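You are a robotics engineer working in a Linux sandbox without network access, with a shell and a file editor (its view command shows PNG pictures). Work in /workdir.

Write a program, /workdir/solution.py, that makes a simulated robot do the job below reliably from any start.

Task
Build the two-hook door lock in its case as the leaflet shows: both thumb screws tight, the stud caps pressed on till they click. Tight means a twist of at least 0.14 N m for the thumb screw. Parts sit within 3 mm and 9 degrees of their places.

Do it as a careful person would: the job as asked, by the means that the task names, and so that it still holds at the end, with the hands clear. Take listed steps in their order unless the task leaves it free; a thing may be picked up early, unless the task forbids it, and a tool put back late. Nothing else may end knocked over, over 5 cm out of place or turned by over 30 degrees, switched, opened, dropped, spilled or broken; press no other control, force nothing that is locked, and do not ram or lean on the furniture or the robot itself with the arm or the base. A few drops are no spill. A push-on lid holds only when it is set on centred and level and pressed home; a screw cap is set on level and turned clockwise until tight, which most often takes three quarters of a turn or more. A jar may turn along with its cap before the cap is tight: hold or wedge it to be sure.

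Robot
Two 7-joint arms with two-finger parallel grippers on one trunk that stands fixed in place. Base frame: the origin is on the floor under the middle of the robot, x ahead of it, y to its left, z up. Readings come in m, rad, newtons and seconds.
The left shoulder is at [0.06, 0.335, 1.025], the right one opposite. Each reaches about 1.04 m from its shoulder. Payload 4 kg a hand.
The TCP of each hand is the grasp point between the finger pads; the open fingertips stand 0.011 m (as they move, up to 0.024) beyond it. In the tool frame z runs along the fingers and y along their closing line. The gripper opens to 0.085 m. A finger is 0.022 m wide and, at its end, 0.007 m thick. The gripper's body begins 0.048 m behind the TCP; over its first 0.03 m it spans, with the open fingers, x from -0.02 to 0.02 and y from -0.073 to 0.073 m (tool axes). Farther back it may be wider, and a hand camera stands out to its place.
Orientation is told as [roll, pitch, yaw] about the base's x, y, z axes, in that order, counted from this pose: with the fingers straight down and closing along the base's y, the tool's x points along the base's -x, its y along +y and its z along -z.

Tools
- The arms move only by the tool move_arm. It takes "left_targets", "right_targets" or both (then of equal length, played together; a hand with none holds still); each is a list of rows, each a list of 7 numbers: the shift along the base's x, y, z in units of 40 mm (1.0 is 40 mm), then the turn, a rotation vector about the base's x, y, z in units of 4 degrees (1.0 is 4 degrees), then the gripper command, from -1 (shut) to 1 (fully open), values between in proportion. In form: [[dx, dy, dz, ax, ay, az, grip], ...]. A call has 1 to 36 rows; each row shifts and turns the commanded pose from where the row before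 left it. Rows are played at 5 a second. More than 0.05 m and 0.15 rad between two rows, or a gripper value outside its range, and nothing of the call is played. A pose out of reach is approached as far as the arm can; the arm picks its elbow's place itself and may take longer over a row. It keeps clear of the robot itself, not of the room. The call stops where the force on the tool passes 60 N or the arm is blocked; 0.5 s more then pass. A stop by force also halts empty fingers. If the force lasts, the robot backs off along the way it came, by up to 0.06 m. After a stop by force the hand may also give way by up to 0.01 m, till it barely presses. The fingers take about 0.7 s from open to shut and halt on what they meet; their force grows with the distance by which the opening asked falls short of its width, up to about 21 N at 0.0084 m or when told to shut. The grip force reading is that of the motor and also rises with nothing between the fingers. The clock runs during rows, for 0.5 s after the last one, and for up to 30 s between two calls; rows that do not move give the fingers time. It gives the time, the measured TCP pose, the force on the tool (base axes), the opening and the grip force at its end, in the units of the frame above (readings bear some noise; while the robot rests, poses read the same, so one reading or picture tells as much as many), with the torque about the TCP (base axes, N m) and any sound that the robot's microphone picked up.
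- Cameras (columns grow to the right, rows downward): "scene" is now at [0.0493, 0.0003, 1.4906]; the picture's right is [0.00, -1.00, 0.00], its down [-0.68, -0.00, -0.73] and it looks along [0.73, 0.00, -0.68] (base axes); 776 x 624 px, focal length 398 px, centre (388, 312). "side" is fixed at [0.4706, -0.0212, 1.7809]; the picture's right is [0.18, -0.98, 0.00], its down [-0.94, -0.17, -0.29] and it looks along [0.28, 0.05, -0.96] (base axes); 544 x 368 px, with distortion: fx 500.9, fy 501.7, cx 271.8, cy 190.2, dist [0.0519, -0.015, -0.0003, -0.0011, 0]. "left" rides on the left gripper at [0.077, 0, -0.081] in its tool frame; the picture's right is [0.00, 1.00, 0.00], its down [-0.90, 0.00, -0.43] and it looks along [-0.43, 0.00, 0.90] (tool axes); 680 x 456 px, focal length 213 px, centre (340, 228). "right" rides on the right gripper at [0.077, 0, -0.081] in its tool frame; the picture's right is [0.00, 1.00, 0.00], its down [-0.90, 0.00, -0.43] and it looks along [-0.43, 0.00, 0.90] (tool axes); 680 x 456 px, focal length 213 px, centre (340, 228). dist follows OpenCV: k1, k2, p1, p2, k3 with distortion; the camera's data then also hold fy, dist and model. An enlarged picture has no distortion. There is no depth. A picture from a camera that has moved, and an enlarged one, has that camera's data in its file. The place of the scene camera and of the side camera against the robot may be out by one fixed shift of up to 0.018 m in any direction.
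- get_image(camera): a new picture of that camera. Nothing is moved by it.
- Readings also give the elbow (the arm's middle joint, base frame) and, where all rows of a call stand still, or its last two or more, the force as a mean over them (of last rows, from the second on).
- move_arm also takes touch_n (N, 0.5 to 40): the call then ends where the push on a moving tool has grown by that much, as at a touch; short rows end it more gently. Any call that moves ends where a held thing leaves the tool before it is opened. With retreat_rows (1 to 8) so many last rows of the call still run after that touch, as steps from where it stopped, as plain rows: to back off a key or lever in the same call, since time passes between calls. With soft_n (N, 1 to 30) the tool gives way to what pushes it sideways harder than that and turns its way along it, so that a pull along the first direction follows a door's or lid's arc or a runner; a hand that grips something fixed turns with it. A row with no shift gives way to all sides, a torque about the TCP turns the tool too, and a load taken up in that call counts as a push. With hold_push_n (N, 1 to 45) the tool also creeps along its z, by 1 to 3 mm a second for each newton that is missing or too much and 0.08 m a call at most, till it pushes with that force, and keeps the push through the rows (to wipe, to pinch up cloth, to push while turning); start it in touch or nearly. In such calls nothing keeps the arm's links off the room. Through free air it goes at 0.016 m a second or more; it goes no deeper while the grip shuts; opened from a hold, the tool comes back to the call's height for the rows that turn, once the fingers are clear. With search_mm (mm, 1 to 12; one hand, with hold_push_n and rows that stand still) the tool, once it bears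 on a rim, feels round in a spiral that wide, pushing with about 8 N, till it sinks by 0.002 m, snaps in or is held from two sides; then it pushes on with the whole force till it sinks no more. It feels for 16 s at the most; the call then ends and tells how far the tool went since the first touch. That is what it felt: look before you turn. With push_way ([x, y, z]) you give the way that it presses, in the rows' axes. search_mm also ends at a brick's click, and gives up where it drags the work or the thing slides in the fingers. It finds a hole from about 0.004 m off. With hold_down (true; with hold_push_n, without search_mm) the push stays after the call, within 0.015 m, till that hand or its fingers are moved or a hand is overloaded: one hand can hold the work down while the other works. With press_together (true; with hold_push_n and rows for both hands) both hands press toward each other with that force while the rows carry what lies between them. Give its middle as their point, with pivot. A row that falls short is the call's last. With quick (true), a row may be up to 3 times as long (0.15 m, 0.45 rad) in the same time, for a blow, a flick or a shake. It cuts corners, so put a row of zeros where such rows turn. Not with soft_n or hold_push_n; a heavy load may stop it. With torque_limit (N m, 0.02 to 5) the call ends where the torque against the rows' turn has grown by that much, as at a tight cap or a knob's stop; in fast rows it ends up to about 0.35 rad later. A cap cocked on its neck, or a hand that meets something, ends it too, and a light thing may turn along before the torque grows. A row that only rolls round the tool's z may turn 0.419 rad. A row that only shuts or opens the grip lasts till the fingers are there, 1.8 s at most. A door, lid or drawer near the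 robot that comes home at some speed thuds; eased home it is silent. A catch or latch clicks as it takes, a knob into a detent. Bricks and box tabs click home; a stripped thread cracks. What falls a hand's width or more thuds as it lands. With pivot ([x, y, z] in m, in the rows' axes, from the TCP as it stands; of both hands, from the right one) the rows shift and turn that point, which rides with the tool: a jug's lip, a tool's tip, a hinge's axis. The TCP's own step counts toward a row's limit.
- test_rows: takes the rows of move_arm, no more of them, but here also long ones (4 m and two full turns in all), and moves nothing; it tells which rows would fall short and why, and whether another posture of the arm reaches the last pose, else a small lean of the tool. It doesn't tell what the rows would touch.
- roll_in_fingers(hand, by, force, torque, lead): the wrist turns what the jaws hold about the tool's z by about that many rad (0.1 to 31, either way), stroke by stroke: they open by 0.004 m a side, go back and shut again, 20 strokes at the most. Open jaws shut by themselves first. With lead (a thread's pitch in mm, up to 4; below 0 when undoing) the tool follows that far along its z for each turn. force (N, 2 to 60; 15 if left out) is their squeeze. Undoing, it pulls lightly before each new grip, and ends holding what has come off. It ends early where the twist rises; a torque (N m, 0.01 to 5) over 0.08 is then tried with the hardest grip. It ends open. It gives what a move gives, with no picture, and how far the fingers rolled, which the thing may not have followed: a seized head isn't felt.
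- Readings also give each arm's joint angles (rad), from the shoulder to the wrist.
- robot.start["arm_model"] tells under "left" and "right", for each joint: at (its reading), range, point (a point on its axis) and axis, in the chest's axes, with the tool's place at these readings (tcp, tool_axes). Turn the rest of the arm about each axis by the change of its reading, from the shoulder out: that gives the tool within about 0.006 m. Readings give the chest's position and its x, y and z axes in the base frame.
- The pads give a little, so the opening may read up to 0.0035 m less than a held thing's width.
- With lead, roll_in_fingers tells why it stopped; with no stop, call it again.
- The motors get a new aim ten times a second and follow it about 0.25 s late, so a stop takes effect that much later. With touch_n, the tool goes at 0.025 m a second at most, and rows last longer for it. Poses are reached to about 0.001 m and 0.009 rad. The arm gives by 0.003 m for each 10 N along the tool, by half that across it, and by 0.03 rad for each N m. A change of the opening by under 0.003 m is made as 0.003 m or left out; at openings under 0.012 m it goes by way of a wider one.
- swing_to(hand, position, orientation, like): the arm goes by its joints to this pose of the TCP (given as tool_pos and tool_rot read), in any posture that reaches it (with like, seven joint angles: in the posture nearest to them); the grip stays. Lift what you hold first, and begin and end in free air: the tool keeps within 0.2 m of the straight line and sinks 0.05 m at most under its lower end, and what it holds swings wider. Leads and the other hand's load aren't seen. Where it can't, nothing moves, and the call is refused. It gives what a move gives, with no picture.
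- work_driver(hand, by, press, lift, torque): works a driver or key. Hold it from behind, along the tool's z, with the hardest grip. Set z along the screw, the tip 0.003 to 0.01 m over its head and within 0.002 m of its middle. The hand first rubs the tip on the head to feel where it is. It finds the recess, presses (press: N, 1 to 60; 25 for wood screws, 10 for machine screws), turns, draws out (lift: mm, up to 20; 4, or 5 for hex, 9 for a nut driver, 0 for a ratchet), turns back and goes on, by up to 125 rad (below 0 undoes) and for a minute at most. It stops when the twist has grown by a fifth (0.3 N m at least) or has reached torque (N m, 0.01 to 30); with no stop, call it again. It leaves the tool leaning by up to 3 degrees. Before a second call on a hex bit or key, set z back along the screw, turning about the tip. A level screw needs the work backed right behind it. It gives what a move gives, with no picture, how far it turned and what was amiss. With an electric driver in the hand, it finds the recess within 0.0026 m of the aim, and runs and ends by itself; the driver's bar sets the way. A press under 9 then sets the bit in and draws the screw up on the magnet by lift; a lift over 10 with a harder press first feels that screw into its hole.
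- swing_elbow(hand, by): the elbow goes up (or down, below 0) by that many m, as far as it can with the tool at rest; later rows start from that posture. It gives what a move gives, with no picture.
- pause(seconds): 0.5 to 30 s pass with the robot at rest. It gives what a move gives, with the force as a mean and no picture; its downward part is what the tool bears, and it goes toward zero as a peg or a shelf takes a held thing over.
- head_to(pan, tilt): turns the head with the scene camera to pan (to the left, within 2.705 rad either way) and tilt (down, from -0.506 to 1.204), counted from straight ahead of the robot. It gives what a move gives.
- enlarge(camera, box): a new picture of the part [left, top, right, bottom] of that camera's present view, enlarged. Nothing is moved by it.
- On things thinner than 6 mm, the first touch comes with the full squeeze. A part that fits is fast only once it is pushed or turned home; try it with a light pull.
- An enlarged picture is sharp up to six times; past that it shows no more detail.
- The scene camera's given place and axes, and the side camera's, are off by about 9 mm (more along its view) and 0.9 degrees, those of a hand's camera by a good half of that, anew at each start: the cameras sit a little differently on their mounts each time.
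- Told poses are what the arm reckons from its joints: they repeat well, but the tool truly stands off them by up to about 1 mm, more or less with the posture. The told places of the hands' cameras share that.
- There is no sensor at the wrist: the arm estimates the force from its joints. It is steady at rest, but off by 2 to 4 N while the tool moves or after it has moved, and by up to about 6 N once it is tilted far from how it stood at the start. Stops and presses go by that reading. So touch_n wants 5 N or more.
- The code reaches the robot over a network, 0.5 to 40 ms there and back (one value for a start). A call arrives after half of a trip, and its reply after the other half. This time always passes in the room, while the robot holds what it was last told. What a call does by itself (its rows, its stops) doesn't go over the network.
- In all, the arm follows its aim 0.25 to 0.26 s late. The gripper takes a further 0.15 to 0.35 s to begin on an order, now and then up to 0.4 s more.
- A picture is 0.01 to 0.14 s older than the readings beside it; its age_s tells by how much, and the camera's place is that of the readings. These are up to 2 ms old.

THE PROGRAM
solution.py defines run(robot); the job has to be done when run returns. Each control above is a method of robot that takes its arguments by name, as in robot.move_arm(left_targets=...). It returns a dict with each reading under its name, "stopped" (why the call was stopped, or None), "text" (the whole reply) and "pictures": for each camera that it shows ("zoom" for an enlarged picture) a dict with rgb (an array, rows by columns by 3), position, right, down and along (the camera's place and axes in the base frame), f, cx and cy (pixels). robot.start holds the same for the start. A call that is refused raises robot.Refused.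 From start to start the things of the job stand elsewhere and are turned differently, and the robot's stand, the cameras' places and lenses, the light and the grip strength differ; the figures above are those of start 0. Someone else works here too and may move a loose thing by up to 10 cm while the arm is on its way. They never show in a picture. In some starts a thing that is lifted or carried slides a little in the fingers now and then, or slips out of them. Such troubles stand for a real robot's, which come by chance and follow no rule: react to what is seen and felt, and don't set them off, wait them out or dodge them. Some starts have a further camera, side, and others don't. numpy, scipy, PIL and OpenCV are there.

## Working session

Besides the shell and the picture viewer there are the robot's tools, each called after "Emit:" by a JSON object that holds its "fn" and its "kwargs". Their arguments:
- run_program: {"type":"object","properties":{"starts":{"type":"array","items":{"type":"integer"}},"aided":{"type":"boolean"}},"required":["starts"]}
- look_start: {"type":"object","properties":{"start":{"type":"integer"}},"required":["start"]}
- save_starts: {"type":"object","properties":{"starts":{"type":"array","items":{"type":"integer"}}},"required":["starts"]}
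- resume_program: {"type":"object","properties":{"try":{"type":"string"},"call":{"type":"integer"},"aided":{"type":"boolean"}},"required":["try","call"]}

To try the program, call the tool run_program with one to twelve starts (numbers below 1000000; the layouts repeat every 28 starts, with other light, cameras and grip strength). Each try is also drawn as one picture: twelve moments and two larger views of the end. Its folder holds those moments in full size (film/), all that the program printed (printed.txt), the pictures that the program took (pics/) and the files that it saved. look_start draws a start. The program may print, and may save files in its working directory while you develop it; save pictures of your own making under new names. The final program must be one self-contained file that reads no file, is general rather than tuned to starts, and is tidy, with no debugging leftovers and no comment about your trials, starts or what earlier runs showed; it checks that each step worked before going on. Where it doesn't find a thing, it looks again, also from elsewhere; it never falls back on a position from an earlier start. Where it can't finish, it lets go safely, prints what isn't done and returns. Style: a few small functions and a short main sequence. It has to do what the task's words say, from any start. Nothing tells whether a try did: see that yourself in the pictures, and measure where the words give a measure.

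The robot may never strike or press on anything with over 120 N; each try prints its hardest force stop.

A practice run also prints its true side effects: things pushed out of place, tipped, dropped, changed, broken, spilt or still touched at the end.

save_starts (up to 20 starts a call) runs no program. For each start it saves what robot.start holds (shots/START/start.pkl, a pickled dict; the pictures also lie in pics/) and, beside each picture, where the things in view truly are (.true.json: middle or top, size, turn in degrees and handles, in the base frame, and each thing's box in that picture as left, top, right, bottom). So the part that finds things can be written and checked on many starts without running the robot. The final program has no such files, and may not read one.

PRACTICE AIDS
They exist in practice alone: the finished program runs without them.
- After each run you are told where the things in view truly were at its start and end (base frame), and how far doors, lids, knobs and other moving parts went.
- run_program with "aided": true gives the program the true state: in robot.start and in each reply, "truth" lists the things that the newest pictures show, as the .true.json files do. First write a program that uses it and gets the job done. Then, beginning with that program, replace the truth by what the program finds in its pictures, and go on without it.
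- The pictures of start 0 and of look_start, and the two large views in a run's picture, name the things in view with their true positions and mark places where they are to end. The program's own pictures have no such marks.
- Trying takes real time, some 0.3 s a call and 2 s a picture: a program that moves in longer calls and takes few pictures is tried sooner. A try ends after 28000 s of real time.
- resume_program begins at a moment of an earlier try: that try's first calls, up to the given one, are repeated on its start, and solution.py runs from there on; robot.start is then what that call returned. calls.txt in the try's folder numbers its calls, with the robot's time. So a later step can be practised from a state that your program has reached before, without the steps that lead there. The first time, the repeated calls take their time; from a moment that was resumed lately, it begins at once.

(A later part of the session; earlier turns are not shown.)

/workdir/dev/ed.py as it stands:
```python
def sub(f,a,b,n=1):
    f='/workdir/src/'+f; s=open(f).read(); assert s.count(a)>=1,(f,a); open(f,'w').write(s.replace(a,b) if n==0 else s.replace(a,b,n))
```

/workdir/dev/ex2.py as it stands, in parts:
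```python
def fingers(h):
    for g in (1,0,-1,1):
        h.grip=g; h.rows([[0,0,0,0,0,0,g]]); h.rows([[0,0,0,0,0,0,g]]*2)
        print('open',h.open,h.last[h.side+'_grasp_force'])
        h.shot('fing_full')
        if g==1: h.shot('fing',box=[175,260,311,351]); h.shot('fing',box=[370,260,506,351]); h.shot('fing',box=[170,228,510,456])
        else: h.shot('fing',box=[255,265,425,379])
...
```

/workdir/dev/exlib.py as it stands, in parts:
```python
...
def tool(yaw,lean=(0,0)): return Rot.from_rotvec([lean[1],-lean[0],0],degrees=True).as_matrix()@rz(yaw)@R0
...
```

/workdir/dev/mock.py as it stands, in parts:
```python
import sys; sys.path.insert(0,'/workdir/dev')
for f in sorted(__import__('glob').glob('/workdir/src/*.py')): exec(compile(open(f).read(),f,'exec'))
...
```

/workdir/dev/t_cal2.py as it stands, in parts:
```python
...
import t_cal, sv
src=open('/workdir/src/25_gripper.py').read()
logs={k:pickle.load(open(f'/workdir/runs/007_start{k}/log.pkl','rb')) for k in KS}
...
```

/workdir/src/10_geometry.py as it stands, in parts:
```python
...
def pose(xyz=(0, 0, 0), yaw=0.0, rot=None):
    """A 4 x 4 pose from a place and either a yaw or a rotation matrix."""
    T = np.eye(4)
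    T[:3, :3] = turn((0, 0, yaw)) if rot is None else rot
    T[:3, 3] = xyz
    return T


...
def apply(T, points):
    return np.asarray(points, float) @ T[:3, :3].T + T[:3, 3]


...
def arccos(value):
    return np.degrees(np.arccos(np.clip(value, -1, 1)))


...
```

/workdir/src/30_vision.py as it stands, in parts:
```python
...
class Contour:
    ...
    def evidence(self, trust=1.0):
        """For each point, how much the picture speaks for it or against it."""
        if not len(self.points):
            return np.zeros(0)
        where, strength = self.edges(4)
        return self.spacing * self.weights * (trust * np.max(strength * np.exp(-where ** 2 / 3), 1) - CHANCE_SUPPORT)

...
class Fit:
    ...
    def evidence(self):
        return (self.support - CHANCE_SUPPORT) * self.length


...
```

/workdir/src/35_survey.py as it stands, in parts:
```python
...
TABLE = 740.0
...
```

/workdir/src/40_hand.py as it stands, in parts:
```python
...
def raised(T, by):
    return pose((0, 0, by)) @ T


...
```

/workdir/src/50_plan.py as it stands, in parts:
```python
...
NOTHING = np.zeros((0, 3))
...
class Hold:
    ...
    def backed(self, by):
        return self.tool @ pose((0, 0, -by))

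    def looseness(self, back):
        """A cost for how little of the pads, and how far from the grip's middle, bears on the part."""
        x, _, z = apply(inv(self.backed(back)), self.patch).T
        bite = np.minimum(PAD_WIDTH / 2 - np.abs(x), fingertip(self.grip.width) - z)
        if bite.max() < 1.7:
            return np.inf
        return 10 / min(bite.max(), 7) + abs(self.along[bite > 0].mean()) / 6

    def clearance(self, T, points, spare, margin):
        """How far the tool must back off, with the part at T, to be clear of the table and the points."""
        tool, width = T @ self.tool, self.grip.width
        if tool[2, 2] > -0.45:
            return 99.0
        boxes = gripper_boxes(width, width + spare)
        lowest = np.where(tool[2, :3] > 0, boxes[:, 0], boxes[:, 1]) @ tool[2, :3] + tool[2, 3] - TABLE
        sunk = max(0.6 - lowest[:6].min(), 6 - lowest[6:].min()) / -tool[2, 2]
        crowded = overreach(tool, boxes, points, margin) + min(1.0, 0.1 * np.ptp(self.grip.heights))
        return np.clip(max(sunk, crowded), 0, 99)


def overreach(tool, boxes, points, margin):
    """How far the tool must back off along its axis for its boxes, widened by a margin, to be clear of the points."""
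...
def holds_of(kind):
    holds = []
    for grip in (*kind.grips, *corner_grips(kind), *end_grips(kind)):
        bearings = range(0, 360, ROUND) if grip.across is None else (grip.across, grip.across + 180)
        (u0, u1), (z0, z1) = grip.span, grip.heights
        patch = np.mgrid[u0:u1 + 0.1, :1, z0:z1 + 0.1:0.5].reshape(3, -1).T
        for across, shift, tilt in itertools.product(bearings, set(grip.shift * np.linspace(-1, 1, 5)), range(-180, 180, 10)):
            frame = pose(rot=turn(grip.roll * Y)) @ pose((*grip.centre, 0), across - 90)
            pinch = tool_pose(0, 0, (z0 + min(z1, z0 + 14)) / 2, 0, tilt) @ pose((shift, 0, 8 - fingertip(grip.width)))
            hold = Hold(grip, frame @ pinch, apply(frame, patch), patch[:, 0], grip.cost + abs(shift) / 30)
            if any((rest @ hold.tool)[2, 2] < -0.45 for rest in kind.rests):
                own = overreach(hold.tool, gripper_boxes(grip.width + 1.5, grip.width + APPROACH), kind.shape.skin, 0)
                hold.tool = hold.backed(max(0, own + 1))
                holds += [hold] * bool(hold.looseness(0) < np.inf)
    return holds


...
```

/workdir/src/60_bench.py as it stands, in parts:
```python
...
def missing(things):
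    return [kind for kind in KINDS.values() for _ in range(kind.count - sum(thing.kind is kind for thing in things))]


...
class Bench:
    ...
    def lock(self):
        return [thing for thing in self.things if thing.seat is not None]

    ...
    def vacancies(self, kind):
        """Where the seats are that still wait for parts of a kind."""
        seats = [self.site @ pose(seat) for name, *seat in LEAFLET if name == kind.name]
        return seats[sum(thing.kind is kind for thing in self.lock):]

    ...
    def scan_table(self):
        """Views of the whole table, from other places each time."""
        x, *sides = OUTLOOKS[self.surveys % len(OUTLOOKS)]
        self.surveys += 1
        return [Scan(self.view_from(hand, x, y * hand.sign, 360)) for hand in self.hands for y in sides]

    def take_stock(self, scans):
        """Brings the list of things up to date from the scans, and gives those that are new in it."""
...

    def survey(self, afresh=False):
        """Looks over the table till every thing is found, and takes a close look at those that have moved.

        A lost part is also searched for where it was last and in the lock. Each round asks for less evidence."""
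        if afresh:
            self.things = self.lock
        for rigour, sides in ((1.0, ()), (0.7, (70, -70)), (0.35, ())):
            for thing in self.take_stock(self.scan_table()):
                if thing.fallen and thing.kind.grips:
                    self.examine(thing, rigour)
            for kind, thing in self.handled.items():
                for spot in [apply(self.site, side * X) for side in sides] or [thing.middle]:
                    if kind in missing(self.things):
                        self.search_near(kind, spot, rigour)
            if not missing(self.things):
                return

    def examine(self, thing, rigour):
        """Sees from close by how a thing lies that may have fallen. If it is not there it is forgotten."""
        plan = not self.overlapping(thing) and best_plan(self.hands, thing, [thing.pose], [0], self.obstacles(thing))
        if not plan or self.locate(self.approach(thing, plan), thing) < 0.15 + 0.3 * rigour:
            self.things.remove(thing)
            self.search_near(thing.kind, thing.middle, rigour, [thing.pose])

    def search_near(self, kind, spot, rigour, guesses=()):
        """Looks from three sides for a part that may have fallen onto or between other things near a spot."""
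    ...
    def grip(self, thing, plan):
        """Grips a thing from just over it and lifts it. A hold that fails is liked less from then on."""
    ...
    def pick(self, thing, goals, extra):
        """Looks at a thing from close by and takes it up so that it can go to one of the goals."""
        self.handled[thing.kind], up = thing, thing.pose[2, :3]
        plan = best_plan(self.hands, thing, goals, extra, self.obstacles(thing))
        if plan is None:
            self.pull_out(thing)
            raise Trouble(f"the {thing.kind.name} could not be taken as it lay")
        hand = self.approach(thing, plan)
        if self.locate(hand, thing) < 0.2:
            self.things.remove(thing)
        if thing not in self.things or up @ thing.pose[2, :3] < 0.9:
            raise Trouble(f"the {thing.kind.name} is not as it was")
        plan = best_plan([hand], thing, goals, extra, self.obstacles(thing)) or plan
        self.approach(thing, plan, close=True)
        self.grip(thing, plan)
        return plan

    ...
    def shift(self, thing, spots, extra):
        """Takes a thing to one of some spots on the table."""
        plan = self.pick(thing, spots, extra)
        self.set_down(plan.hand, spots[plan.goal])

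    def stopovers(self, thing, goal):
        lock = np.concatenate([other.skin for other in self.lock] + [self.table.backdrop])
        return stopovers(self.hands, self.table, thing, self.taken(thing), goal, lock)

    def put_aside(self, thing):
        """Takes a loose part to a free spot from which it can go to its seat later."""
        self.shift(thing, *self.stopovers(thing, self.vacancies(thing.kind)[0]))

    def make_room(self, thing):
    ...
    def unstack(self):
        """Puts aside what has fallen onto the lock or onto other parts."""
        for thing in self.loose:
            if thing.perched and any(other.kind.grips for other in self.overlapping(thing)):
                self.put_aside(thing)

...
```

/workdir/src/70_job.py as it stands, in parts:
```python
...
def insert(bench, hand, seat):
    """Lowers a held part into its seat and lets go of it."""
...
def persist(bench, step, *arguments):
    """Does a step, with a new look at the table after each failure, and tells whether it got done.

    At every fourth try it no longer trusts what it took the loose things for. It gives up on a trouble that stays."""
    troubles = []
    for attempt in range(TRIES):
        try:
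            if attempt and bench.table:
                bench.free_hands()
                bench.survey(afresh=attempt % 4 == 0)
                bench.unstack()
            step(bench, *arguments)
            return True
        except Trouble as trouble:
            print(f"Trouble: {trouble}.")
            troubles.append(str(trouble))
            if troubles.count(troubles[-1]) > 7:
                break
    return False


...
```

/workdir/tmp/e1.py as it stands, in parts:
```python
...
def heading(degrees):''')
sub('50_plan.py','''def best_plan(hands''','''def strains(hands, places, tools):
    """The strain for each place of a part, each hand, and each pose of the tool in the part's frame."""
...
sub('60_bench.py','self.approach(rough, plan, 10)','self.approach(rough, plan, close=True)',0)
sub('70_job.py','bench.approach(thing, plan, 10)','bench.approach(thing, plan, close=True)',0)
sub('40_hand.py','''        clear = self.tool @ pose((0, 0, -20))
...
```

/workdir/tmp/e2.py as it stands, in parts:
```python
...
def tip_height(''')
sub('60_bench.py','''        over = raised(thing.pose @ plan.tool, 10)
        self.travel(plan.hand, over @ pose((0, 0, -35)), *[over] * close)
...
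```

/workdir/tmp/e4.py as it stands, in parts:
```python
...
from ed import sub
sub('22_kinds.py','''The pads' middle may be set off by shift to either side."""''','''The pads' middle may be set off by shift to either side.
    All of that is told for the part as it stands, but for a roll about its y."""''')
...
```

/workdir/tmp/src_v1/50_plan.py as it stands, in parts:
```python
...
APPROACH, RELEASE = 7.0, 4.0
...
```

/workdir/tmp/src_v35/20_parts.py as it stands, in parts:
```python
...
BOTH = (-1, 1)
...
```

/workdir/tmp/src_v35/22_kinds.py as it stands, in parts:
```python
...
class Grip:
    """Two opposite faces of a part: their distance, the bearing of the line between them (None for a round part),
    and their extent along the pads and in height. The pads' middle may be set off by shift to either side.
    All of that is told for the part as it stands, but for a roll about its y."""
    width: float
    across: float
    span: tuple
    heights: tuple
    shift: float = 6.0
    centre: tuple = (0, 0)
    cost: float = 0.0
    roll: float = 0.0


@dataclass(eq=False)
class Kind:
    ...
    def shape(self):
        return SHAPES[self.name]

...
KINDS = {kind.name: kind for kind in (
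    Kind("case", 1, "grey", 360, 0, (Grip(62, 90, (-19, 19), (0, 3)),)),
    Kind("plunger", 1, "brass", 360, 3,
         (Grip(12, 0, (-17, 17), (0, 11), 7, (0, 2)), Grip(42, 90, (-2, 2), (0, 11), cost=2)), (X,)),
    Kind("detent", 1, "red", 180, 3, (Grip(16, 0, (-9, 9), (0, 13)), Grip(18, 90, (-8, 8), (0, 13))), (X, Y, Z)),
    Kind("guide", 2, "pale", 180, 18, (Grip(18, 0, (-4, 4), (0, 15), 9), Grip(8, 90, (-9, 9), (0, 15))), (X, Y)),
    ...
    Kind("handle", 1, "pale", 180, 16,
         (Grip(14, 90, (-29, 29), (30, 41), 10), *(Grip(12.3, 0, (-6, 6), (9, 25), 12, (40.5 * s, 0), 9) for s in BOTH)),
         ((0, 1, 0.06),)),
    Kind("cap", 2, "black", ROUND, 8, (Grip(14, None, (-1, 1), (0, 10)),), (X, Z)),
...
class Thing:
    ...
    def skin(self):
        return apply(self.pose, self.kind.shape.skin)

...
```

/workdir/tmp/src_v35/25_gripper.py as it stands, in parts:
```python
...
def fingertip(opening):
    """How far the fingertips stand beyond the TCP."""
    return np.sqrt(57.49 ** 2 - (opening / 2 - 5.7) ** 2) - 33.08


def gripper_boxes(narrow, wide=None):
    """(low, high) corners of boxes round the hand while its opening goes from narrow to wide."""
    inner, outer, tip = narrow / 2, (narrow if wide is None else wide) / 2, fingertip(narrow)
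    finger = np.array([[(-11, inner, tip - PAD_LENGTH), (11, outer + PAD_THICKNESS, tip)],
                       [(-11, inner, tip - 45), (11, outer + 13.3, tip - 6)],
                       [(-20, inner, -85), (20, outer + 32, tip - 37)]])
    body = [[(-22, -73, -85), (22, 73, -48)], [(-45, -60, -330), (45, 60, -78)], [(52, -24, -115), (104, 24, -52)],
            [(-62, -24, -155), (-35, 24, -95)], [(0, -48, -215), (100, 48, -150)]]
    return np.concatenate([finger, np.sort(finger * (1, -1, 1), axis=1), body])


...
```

```bash
cd /workdir && cp -r src tmp/src_v36 && cat > tmp/e3.py <<'EOF'
import sys; sys.path.insert(0,'/workdir/dev')
from ed import sub
sub('22_kinds.py','''    and their extent along the pads and in height. The pads' middle may be set off by shift to either side.
    All of that is told for the part as it stands, but for a roll about its y."""''','''    and their extent along the pads and in height. The pads' middle may be set off by shift to either side, and the
    fingers must tilt by at least slant. All of that is told for the part as it stands, but for a roll about its y."""''')
sub('22_kinds.py','''    roll: float = 0.0
''','''    roll: float = 0.0
    slant: float = 0.0
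''')
sub('22_kinds.py','''         (Grip(14, 90, (-29, 29), (30, 41), 10), *(Grip(12.3, 0, (-6, 6), (9, 25), 12, (40.5 * s, 0), 9) for s in BOTH)),
         ((0, 1, 0.06),)),''','''         (Grip(14, 90, (-29, 29), (30, 41), 10),
          *(Grip(12.3, 0, (-6, 6), (9, 25), 12, (40.5 * s, 0), 9, slant=50) for s in BOTH)), ((0, 1, 0.06),)),''')
sub('50_plan.py','''            if any((rest @ hold.tool)[2, 2] < -0.45 for rest in kind.rests):''','''            if abs(tilt) >= grip.slant and any((rest @ hold.tool)[2, 2] < -0.45 for rest in kind.rests):''')
sub('50_plan.py','sunk = max(0.6 - ','sunk = max(0.2 - ')
sub('60_bench.py','''    def survey(self, afresh=False):''','''    def recall(self, earlier):
        """Takes things that were not seen again to be where they were, as a fallen part may hide them."""
        last = list(self.handled.values())[-1:]
        for old in earlier:
            near = [thing.kind for thing in self.things if norm(thing.middle - old.middle) < 20]
            if old.kind in missing(self.things) and old.kind not in near and old not in last:
                old.fallen = True
                self.things.append(old)

    def survey(self, afresh=False):''')
sub('60_bench.py','''        A lost part is also searched for where it was last and in the lock. Each round asks for less evidence."""''',
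'''        A lost part, which may lie on others, comes first, and is also searched for where it was last and in the lock.
        Each round asks for less evidence."""''')
sub('60_bench.py','''            for thing in self.take_stock(self.scan_table()):
                if thing.fallen and thing.kind.grips:
                    self.examine(thing, rigour)
            for kind, thing in self.handled.items():
                for spot in [apply(self.site, side * X) for side in sides] or [thing.middle]:
                    if kind in missing(self.things):
                        self.search_near(kind, spot, rigour)
            if not missing(self.things):
                return
''','''            earlier, found = self.loose, self.take_stock(self.scan_table())
            for kind in dict.fromkeys([*reversed(self.handled), *KINDS.values()]):
                self.recall(earlier)
                for thing in found:
                    if thing.kind is kind and thing.fallen and kind.grips:
                        self.examine(thing, rigour)
                if kind in self.handled:
                    for spot in [apply(self.site, side * X) for side in sides] or [self.handled[kind].middle]:
                        if kind in missing(self.things):
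                            self.search_near(kind, spot, rigour)
            if not missing(self.things):
                return
''')
sub('60_bench.py','''        self.handled[thing.kind], up = thing, thing.pose[2, :3]
''','''        self.handled.pop(thing.kind, None)
        self.handled[thing.kind], up = thing, thing.pose[2, :3]
''')
sub('60_bench.py','''        """Takes a loose part to a free spot from which it can go to its seat later."""
        self.shift(thing, *self.stopovers(thing, self.vacancies(thing.kind)[0]))
''','''        """Takes a loose part to a free spot from which it can go to its seat later, or the case to its site."""
        seats = self.vacancies(thing.kind)
        self.shift(thing, *(self.stopovers(thing, seats[0]) if seats else ([self.site], [0])))
''')
sub('60_bench.py','''        """Puts aside what has fallen onto the lock or onto other parts."""
        for thing in self.loose:
''','''        """Puts aside what has fallen onto the lock or onto other parts, the topmost first."""
        for thing in sorted(self.loose, key=lambda thing: -thing.skin[:, 2].mean()) if self.handled else ():
''')
sub('70_job.py','''        except Trouble as trouble:''','''        except (Trouble, ValueError, IndexError) as trouble:''')
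EOF
python tmp/e3.py && cat > tmp/m4.py <<'EOF'
import sys; sys.path.insert(0,'/workdir/dev')
from lib import *
k=KINDS['handle']
for h in holds_of(k):
    if h.grip.width==12.3 and h.grip.centre[0]<0 and h.tool[2,2]<-.45 and h.tool[1,2]<0 and h.tool[0,1]>0:
        T=pose((0,0,TABLE)); b=h.clearance(T,NOTHING,7,1.5); g=h.backed(b)
        m=[max(np.minimum(q-lo,hi-q).min(1).max() for lo,hi in gripper_boxes(19.3) for q in [apply(inv(raised(g,up)),k.shape.skin)]) for up in (0,3,6,9)]
        print(round(arccos(-h.tool[2,2])),apply(g,(0,0,fingertip(12.3))).round(1),round(h.cost+h.looseness(b),1),np.round(m,1))
EOF
./build.sh; sed -i 's/slant=50/slant=0/' src/22_kinds.py; ./build.sh; python tmp/m4.py; sed -i 's/slant=0)/slant=50)/' src/22_kinds.py; grep -n slant src/*.py
```

```text
60 [-40.5  84.5  57.9] inf [-75.7 -77.2 -78.7 -80.2]
50 [-40.5  43.2  36.6] inf [-25.  -26.9 -28.8 -30.8]
40 [-40.5  14.3  14.3] inf [-3.2 -1.7 -0.5  0.7]
30 [-40.5   9.5   8.4] 12.4 [-1.1 -0.2  0.8  2.1]
src/22_kinds.py:7:    fingers must tilt by at least slant. All of that is told for the part as it stands, but for a roll about its y."""
src/22_kinds.py:16:    slant: float = 0.0
src/22_kinds.py:95:          *(Grip(12.3, 0, (-6, 6), (9, 25), 12, (40.5 * s, 0), 9, slant=50) for s in BOTH)), ((0, 1, 0.06),)),
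src/50_plan.py:95:            if abs(tilt) >= grip.slant and any((rest @ hold.tool)[2, 2] < -0.45 for rest in kind.rests):
```

```bash
cd /workdir && cat > tmp/e4.py <<'EOF'
import sys; sys.path.insert(0,'/workdir/dev')
from ed import sub
sub('22_kinds.py','''    and their extent along the pads and in height. The pads' middle may be set off by shift to either side, and the
    fingers must tilt by at least slant. All of that is told for the part as it stands, but for a roll about its y."""''','''    and their extent along the pads and in height. The pads' middle may be set off by shift to either side.
    All of that is told for the part as it stands, but for a roll about its y."""''')
sub('22_kinds.py','''    slant: float = 0.0
''','')
sub('22_kinds.py','''         (Grip(14, 90, (-29, 29), (30, 41), 10),
          *(Grip(12.3, 0, (-6, 6), (9, 25), 12, (40.5 * s, 0), 9, slant=50) for s in BOTH)), ((0, 1, 0.06),)),''','''         (Grip(14, 90, (-29, 29), (30, 41), 10), *(Grip(12.3, 0, (-6, 6), (9, 25), 12, (40.5 * s, 0), 9) for s in BOTH)),
         ((0, 1, 0.06),)),''')
sub('50_plan.py','abs(tilt) >= grip.slant and ','')
EOF
python tmp/e4.py; for sh in 13 14 15; do sed -i "s/(9, 25), [0-9]*, (40.5/(9, 25), $sh, (40.5/" src/22_kinds.py; ./build.sh; echo $sh; python tmp/m4.py; done
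```

```text
13
60 [-40.5  85.5  57.9] inf [-76.6 -78.1 -79.6 -81.1]
50 [-40.5  44.7  36.6] inf [-26.2 -28.1 -30.  -32. ]
40 [-40.5  15.6  14.3] inf [-3.2 -2.5 -1.5 -0.2]
30 [-40.5  10.3   7.9] 12.9 [-1.1 -1.2 -0.1  1.3]
14
60 [-40.5  86.5  57.9] inf [-77.4 -78.9 -80.4 -81.9]
50 [-40.5  35.4  36.6] inf [-19.  -20.9 -22.9 -24.8]
40 [-40.5  16.9  14.3] inf [-3.2 -3.2 -1.7 -1.2]
30 [-40.5  11.2   7.4] 13.5 [-1.1 -1.7 -0.7  0.4]
20 [-40.5  11.9   7.6] 13.1 [-1.  -0.2  0.7  1.5]
15
60 [-40.5  87.5  57.9] inf [-78.3 -79.8 -81.3 -82.8]
50 [-40.5  36.2  36.6] inf [-19.6 -21.5 -23.5 -25.4]
40 [-40.5  18.2  14.3] inf [-3.6 -3.2 -2.6 -2.2]
30 [-40.5  12.1   6.9] 14.4 [-1.1 -2.6 -1.7 -0.2]
20 [-40.5  12.8   7.3] 14.1 [-1.1 -1.  -0.2  0.7]
```

```bash
cd /workdir && sed -i "s/(9, 25), [0-9]*, (40.5/(9, 25), 14.5, (40.5/" src/22_kinds.py; ./build.sh; python -c "
import sys; sys.path.insert(0,'/workdir/dev')
from lib import *
print({n:len(holds_of(k)) for n,k in KINDS.items()})"; cat > tmp/e5.py <<'EOF'
import sys; sys.path.insert(0,'/workdir/dev')
from ed import sub
sub('50_plan.py','''        patch = np.mgrid[u0:u1 + 0.1, :1, z0:z1 + 0.1:0.5].reshape(3, -1).T
''','''        patch = np.mgrid[u0:u1 + 0.1, :1, z0:z1 + 0.1:0.5].reshape(3, -1).T
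        boxes = gripper_boxes(grip.width + 1.5, grip.width + APPROACH, slack=2.0)
''')
sub('50_plan.py','''                own = overreach(hold.tool, gripper_boxes(grip.width + 1.5, grip.width + APPROACH), kind.shape.skin, 0)
                hold.tool = hold.backed(max(0, own + 1))
''','''                hold.tool = hold.backed(max(0, overreach(hold.tool, boxes, kind.shape.skin, 0) + 1))
''')
sub('25_gripper.py','''def gripper_boxes(narrow, wide=None):
    """(low, high) corners of boxes round the hand while its opening goes from narrow to wide."""''','''def gripper_boxes(narrow, wide=None, slack=0.0):
    """(low, high) corners of boxes round the hand while it opens from narrow to wide, with slack beside the fingers."""''')
sub('25_gripper.py','''[(-11, inner, tip - 45), (11, outer + 13.3, tip - 6)]''','''[(-11 - slack, inner, tip - 45), (11 + slack, outer + 13.3, tip - 6)]''')
EOF
python tmp/e5.py; ./build.sh; python tmp/m4.py;  python -c "
import sys; sys.path.insert(0,'/workdir/dev')
from lib import *
print({n:len(holds_of(k)) for n,k in KINDS.items()})"; (python dev/mock.py 15 13 11 > tmp/mk1.txt 2>&1 &  python dev/mock.py 0 2 26 > tmp/mk2.txt 2>&1; wait); cat tmp/mk1.txt tmp/mk2.txt | cut -c1-620
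```

```text
{'case': 90, 'plunger': 920, 'detent': 2850, 'guide': 2070, 'hub': 902, 'hook': 894, 'bar': 130, 'faceplate': 442, 'cover': 160, 'screw': 1810, 'backplate': 130, 'spindle': 350, 'lever': 2320, 'cylinder': 1940, 'handle': 188, 'cap': 1940, 'rack': 0, 'stand': 0}
60 [-40.5  87.   57.9] inf [-77.9 -79.4 -80.9 -82.4]
50 [-40.5  35.8  36.6] inf [-19.3 -21.2 -23.2 -25.1]
40 [-40.5  17.5  14.3] inf [-3.6 -3.2 -2.1 -1.7]
30 [-40.5  11.6   7.1] 14.0 [-1.1 -2.1 -1.2 -0.1]
{'case': 90, 'plunger': 920, 'detent': 2850, 'guide': 2070, 'hub': 902, 'hook': 890, 'bar': 130, 'faceplate': 434, 'cover': 160, 'screw': 1810, 'backplate': 130, 'spindle': 350, 'lever': 2320, 'cylinder': 1940, 'handle': 168, 'cap': 1940, 'rack': 0, 'stand': 0}
The lock is built.
15 site [610. -10.] -70 case:r62/0/4>TABLE plun:l42/20/8 dete:l16/0/1 guid:l18/0/2 guid:l8/-10/6>TABLE guid:l18/0/2 hub:l34.8/0/3 hook:l22/0/2 hook:l22/0/5 bar:l13/-0/2 face:l4/0/1 cove:l58/0/2 scre:r19.8/0/1 scre:r19.8/0/1 back:r48/0/1 spin:r8/10/3 leve:r40.5/20/8>TABLE leve:l19/0/1 cyli:r17/0/2 hand:l12.3/30/20>TABLE hand:l14/0/1 cap:r14/0/1 cap:r14/0/1 robot 834s cpu 29s {('detent', 4), ('stand', 'spindle'), ('case', 'screw'), ('plunger', 4), ('faceplate', 3), ('case', 3)}
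The lock is built.
13 site [640. -10.] 90 case:r62/0/4>TABLE plun:l12/0/3 dete:l16/0/1 guid:l18/0/2 guid:l18/0/2 hub:l34.8/0/3 hook:l22/0/3 hook:l5/30/26>TABLE hook:l22/0/3 bar:l13/0/2 face:r4/0/1 cove:l6/-10/12 scre:r19.8/0/1 scre:r19.8/10/3 back:r48/0/1 spin:r8/10/3 leve:r19/0/1 cyli:r17/0/1 hand:r14/0/2 cap:r14/0/1 cap:r14/-10/3 robot 785s cpu 19s {('case', 3), ('stand', 'spindle'), ('plunger', 4), ('detent', 1)}
Traceback (most recent call last):
  File "/workdir/dev/mock.py", line 68, in <module>
    G.update(k=k,out=[]); r=Fake(); t0=time.time(); run(r); b=G['bench']
                                                    ~~~^^^
  File "/workdir/src/70_job.py", line 220, in run
    while steps and persist(bench, *steps[0][1:]):
                    ~~~~~~~^^^^^^^^^^^^^^^^^^^^^^
  File "/workdir/src/70_job.py", line 205, in persist
    step(bench, *arguments)
    ~~~~^^^^^^^^^^^^^^^^^^^
  File "/workdir/dev/mock.py", line 50, in survey
    th,top,leaf=FOUND[G['k']]; b.things=[Thing(KINDS[n],T) for n,T in th]; b.table=Table.__new__(Table); b.table.top,b.table.backdrop=top.copy(),leaf
                ~~~~~^^^^^^^^
KeyError: 11
The lock is built.
0 site [610.  40.] -90 guid:l8/0/4>TABLE face:r4/0/6>TABLE case:r62/30/10>TABLE plun:l12/0/2 dete:l18/0/3 guid:l18/0/2 guid:l18/0/2 hub:l34.8/0/3 hook:l22/0/2 hook:l22/0/4 bar:l13/1/2 face:r4/0/1 cove:l6/10/12 scre:l19.8/0/1 scre:r19.8/0/1 back:r48/10/3 spin:r8/20/4 leve:r19/0/1 cyli:r17/0/1 hand:r14/0/1 cap:l14/0/1 cap:r14/-10/3 robot 819s cpu 24s {('detent', 4), ('case', 3), ('plunger', 1), ('stand', 'spindle'), ('case', 'screw')}
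The lock is built.
2 site [ 700. -150.] 90 case:r62/0/4>TABLE plun:r12/0/2 dete:r16/0/1 guid:r18/0/2 guid:r18/0/2 hub:r34.8/0/3 hook:r22/0/2 hook:l22/20/6 bar:r13/-20/5 face:r4/0/1 cove:l58/-3/7>TABLE cove:r58/0/4 scre:r19.8/0/1 scre:r19.8/-10/4 back:r48/0/1 spin:r8/10/3 leve:r19/0/1 cyli:r17/20/4 hand:r14/0/1 cap:r14/0/1 cap:r14/-10/4 robot 739s cpu 18s {('case', 0), ('detent', 1), ('plunger', 4), ('stand', 'spindle'), ('case', 'screw')}
The lock is built.
26 site [600. 100.] 80 case:l62/0/4>TABLE plun:l12/0/2 dete:l16/0/1 guid:l18/0/2 guid:l18/0/2 hub:l34.8/0/3 hook:l22/0/5 hook:l5/10/11 bar:l13/-1/2 face:l4/0/1 cove:l58/17/6 scre:r19.8/0/1 scre:r19.8/30/7 back:r48/0/1 spin:r8/10/3 leve:r19/0/2 cyli:r17/0/1 hand:r14/0/1 cap:r14/0/1 cap:l14/0/1 robot 751s cpu 16s {('case', 3), ('faceplate', 3), ('plunger', 4), ('stand', 'spindle'), ('case', 'screw')}
```

```bash
cd /workdir && ls && wc -l src/*.py && cat dev/exp5.py
```

```text
__pycache__
build.sh
dev
mont.py
pics
runs
shots
solution.py
src
start0
tmp
    17 src/00_head.py
   213 src/10_geometry.py
   102 src/20_parts.py
   139 src/22_kinds.py
    34 src/25_gripper.py
   228 src/30_vision.py
   227 src/35_survey.py
   100 src/37_search.py
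   252 src/40_hand.py
   235 src/50_plan.py
   395 src/60_bench.py
   223 src/70_job.py
  2165 total
_L={n:[p for p in LEAFLET if p[0]==n] for n in KINDS}
def _p(s): return [(_L[w.strip('*2')][int('2' in w)],w.endswith('*')) for w in s.split()]
_PLANS={1:_p('plunger* detent* guide* guide2* hub* hook* bar*'),
        6:_p('plunger hub hook hook2* bar* faceplate* cover* screw*'),
        8:_p('cover* screw* screw2* backplate* cylinder* handle* cap* cap2*'),
        3:_p('hub* cover backplate spindle* lever* cylinder* handle cap*')}
_rng=np.random.default_rng(start_no()); _ARM=[False]
def _truth(h,name,tag):
    key={'handle':'pull handle','cap':'stud cap'}.get(name,name)
    T=h.robot.get_image(camera=h.side).get('truth') or []; T=T.get('things',T) if isinstance(T,dict) else T
    log('TRUTH',tag,[(np.round(np.array(t['centre'])*1e3,1).tolist(),t['yaw'],t['tilt']) for t in T if key in t['name'] and 'centre' in t])
_insert=insert
def insert(b,hand,seat):
    if not _ARM[0]: return _insert(b,hand,seat)
    _ARM[0]=False; load=hand.load; kind=load.thing.kind
    to=b.site@pose((_rng.uniform(-60,60),_rng.uniform(-12,12),58)); T=pose(to[:3,3],rot=turn((0,0,_rng.uniform(-25,25)))@(b.site@seat)[:3,:3])
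    T=pose((*(to[:2,3]-apply(T,kind.shape.centroid)[:2]),0))@T; way=-np.sign((to[:3,3]-b.site[:3,3])@b.site[:3,0])*b.site[:3,0]
    b.travel(hand,T@inv(load.held)); hand.load=None; hand.asked=min(85,hand.opening+22)
    hand.play([np.r_[way*10,0,0,0]]*4+[np.r_[0,0,20,0,0,0]]*2); load.thing.pose=hand.tool@load.held; _truth(hand,kind.name,'dropped')
    raise Trouble('staged drop')
_wrap(Bench,'search_near',None,lambda r,b,kind,spot,*a:_truth(b.hands[int(spot[1]<0)],kind.name,'searched'))
def run(robot):
    global TRIES; TRIES=4; t=_tm.time()
    r=_Robot(robot); b=Bench(r)
    try:
        persist(b,get_ready); persist(b,Bench.survey); persist(b,set_up_case)
        for part,drop in _PLANS[start_no()%28]:
            _ARM[0]=drop
            if _T[0]<1350:
                ok=persist(b,fit_part,*part); log('RESULT',part[0],ok)
                if not ok: b.free_hands(); KINDS[part[0]].count=sum(t.kind.name==part[0] for t in b.things)
    except Exception: log(traceback.format_exc())
    log('END real',round(_tm.time()-t),'cpu',round(_tm.process_time()))
```

```bash
cd /workdir && cat src/70_job.py
```

```text
# ---------------------------------------------------------------- the job

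TRIES = 14
TIGHT_NM, LAST_TWIST_NM = 0.15, 0.25
# Where a part is aimed at each try, off its seat along the tool's x and y.
AIMS = ((0, 0), (0, 0), (1.5, 0), (-1.5, 0), (0, 1), (0, -1), (3, 0), (-3, 0))


def get_ready(bench):
    """Brings the arms into their working posture and gauges their cameras."""
    for hand in bench.hands:
        hand.swing(hand.home[:3, 3], hand.wrist_turn(hand.home))
    for hand in bench.hands:
        bench.use(hand).gauge_camera()


def named(things, name):
    found = [thing for thing in things if thing.kind.name == name]
    if not found:
        raise Trouble(f"the {name} was not found")
    return found


def set_up_case(bench):
    """Puts the case where both hands reach it well, after clearing that place."""
    case, = named(bench.things, "case")
    sites, costs = site_costs(bench.hands, bench.table, case, bench.things)
    bench.site = sites[costs.argmin()]
    for thing in bench.loose:
        if thing is not case and thing.kind.grips and in_the_way(thing, bench.site) < 10:
            bench.put_aside(thing)
    if not np.allclose(bench.site, case.pose):
        bench.shift(case, [bench.site], [0])
    bench.site, case.seat = case.pose, np.eye(4)


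def place_of(bench, kind, seat):
    """Where a seat is now, going by the part that it mates with."""
    mate, = named(bench.lock, MATES.get(kind.name, "case"))
    place = pose(mate.pose[:3, 3], bearing(mate.pose[:, 0])) @ inv(mate.seat) @ seat
    return raised(place, TABLE + seat[2, 3] - place[2, 3])


def fetch(bench, kind, goals):
    """Takes up a part for one of the goals, first standing it up or moving it where that makes for a better way."""
    def direct_cost(thing):
        plan = thing.upright and best_plan(bench.hands, thing, goals, [0] * len(goals), bench.obstacles(thing))
        return plan.cost if plan else np.inf

    thing = min(named(bench.loose, kind.name), key=direct_cost)
    for _ in range(4):
        direct = direct_cost(thing)
        if direct < 12:
            break
        spots, extra = bench.stopovers(thing, goals[0])
        detour = best_plan(bench.hands, thing, spots, extra, bench.obstacles(thing))
        if detour and detour.cost + DETOUR / 2 < direct:
            bench.shift(thing, spots, extra)
        elif direct < np.inf or not bench.make_room(thing):
            break
    return thing, bench.pick(thing, goals, [0] * len(goals))


def press_home(hand, goal):
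    """Presses on a held part that has met something, and tells whether it has entered its seat."""
    if hand.tool[2, 3] > goal[2, 3] + 0.7:
        hand.press(12)
    return hand.tool[2, 3] < goal[2, 3] + 4


def click_on(hand, place):
    """Presses the cap at a place with the shut fingertips, and tells whether it has clicked and not popped off since."""
    def clicked():
        return hand.heard.rfind("snap") > hand.heard.rfind("pop")

    over, opening = hand.tool, hand.asked
    touch = pose(apply(place, SHAPES["cap"].high * Z), rot=over[:3, :3]) @ pose((0, 0, -fingertip(0)))
    hand.open_to(0)
    hand.move(raised(touch, 12), stride=12)
    hand.feel(16)
    for force in (32, 42):
        if not clicked():
            hand.press(force)
    hand.move(raised(touch, 20), over, stride=12)
    hand.open_to(opening)
    return clicked()


def insert(bench, hand, seat):
    """Lowers a held part into its seat and lets go of it."""
    load, kind, hand.heard = hand.load, hand.load.thing.kind, ""
    for k, aim in enumerate(AIMS):
        bench.travel(hand, raised(place_of(bench, kind, seat), kind.entry + 25) @ inv(load.held))
        locate_in_hand(hand, 0.02 if k == 1 else 0.08)
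        bench.locate_lock(hand, seat, [(kind.shape, hand.tool @ load.held)])
        goal = place_of(bench, kind, seat) @ inv(load.held) @ pose((*aim, 0))
        hand.move(raised(goal, kind.entry + 4), stride=12)
        hand.trim(raised(goal, kind.entry + 4), (0.3, 0.3, 2, 0.4, 0.4, 0.2 if kind.shape.radius > 60 else 0.6))
        hand.feel(kind.entry + 8)
        if press_home(hand, goal):
            return hand.let_go()
        hand.move(raised(hand.tool, kind.entry + 12), stride=12)
    raise Trouble(f"the {kind.name} does not go in")


def inspect(bench, hand, thing, seat, depth=1.0):
    """Looks at a part in the lock, and gives its fit as it is and its pose if it is level and at its seat's height."""
    thing.pose = place_of(bench, thing.kind, seat)
    bench.locate_lock(hand, seat, [thing.body] * (thing.seat is None))
    thing.pose = place_of(bench, thing.kind, seat)
    view, others = hand.look(thing.corners), bench.neighbours(thing)
    free = fit(*thing.body, freedom(thing.pose, (1, 1, depth), (1, 1, 2)), [view], others)
    return free, fit(*thing.body, freedom(thing.pose, (1, 1, 0), (0, 0, 2)), [view], others).pose


def fit_part(bench, name, *seat):
    """Puts a part into its seat and sees that it sits there."""
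    kind = KINDS[name]
    seats = [pose(seat, yaw) for yaw in range(0, 360, kind.period)]
    thing, plan = fetch(bench, kind, [place_of(bench, kind, seat) for seat in seats])
    hand, seat = plan.hand, seats[plan.goal]
    for again, least in ((False, 0.4), (True, 0.2), (True, 0.2)):
        if again:
            bench.approach(thing, plan, close=True)
            bench.grip(thing, plan)
        insert(bench, hand, seat)
        home = name != "cap" or click_on(hand, place_of(bench, kind, seat))
        bench.things.append(thing)
        found, level = inspect(bench, hand, thing, seat)
        miss = offset(found.pose, thing.pose)
        if home and found.support > least and norm(miss[:2]) < 2.5 and abs(miss[2]) < 2.2 and norm(miss[3:]) < 6:
            thing.pose, thing.seat = level, seat
            return
        if found.support > 0.4:
            thing.pose = found.pose
    raise Trouble(f"the {name} does not sit right")


def turn_till_tight(hand, travel):
    """Rolls a gripped screw in till it is tight, gives it a last hard twist, and tells whether it then stays tight.

    Between the rolls the open fingers follow the head down, by its travel at most."""
    def resists(by, torque):
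        reply = hand.call("roll_in_fingers", hand=hand.side, by=by, torque=torque, lead=1.0)
        return "torque asked for" in (reply["stopped"] or "")

    start = hand.tool[2, 3]
    for rolls in range(1, 7):
        if resists(31, TIGHT_NM):
            resists(1, LAST_TWIST_NM)
            if resists(1, TIGHT_NM):
                return True
        hand.trim(raised(hand.tool, start - min(2 * rolls, travel) - hand.tool[2, 3]), (2, 2, 0.6, 2, 2, 2))
    return False


def tighten(bench, screw):
    """Grips a screw's head from straight above, turns it tight and sees that it has gone home."""
    head = screw.kind.grips[0]
    grasps = np.array([tool_pose(0, 0, head.heights[0] + 4 + fingertip(head.width), yaw) for yaw in range(0, 360, ROUND)])
    costs = np.array([hand.strain(screw.pose @ grasps) for hand in bench.hands])
    k, g = np.unravel_index(costs.argmin(), costs.shape)
    hand, grasp = bench.use(bench.hands[k]), grasps[g]
    hand.asked = head.width + APPROACH
    bench.travel(hand, raised(screw.pose @ grasp, 45))
    bench.locate_lock(hand, screw.seat)
    goal = screw.pose @ grasp
    hand.move(raised(goal, 10), stride=12)
    if not bench.reach_down(hand, goal):
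        raise Trouble("the fingers met something over the screw")
    hand.open_to(0)
    hand.press(6)
    hand.asked = head.width + APPROACH
    tight = turn_till_tight(hand, screw.pose[2, 3] - TABLE - TIGHT_SCREW_HEIGHT)
    hand.let_go()
    screw.seat = raised(screw.seat, TIGHT_SCREW_HEIGHT - screw.seat[2, 3])
    found, _ = inspect(bench, hand, screw, screw.seat, depth=2.0)
    short = found.pose[2, 3] - screw.pose[2, 3]
    if not tight or short > 2:
        screw.pose = raised(screw.pose, max(0, short))
        raise Trouble("the screw is not tight")


def tighten_screws(bench):
    for screw in named(bench.lock, "screw")[::-1]:
        tighten(bench, screw)


def withdraw(bench):
    bench.free_hands()
    bench.use(None)


def persist(bench, step, *arguments):
    """Does a step, with a new look at the table after each failure, and tells whether it got done.

    At every fourth try it no longer trusts what it took the loose things for. It gives up on a trouble that stays."""
    troubles = []
    for attempt in range(TRIES):
        try:
            if attempt and bench.table:
                bench.free_hands()
                bench.survey(afresh=attempt % 4 == 0)
                bench.unstack()
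            step(bench, *arguments)
            return True
        except (Trouble, ValueError, IndexError) as trouble:
            print(f"Trouble: {trouble}.")
            troubles.append(str(trouble))
            if troubles.count(troubles[-1]) > 7:
                break
    return False


def run(robot):
    bench = Bench(robot)
    steps = [("ready the hands", get_ready), ("find the parts", Bench.survey), ("set the case ready", set_up_case),
             *((f"fit the {part[0]}", fit_part, *part) for part in INSIDE), ("tighten the screws", tighten_screws),
             *((f"fit the {part[0]}", fit_part, *part) for part in OUTSIDE)]
    while steps and persist(bench, *steps[0][1:]):
        steps.pop(0)
    persist(bench, withdraw)
    print("Not done: " + ", ".join(step[0] for step in steps) + "." if steps else "The lock is built.")
```

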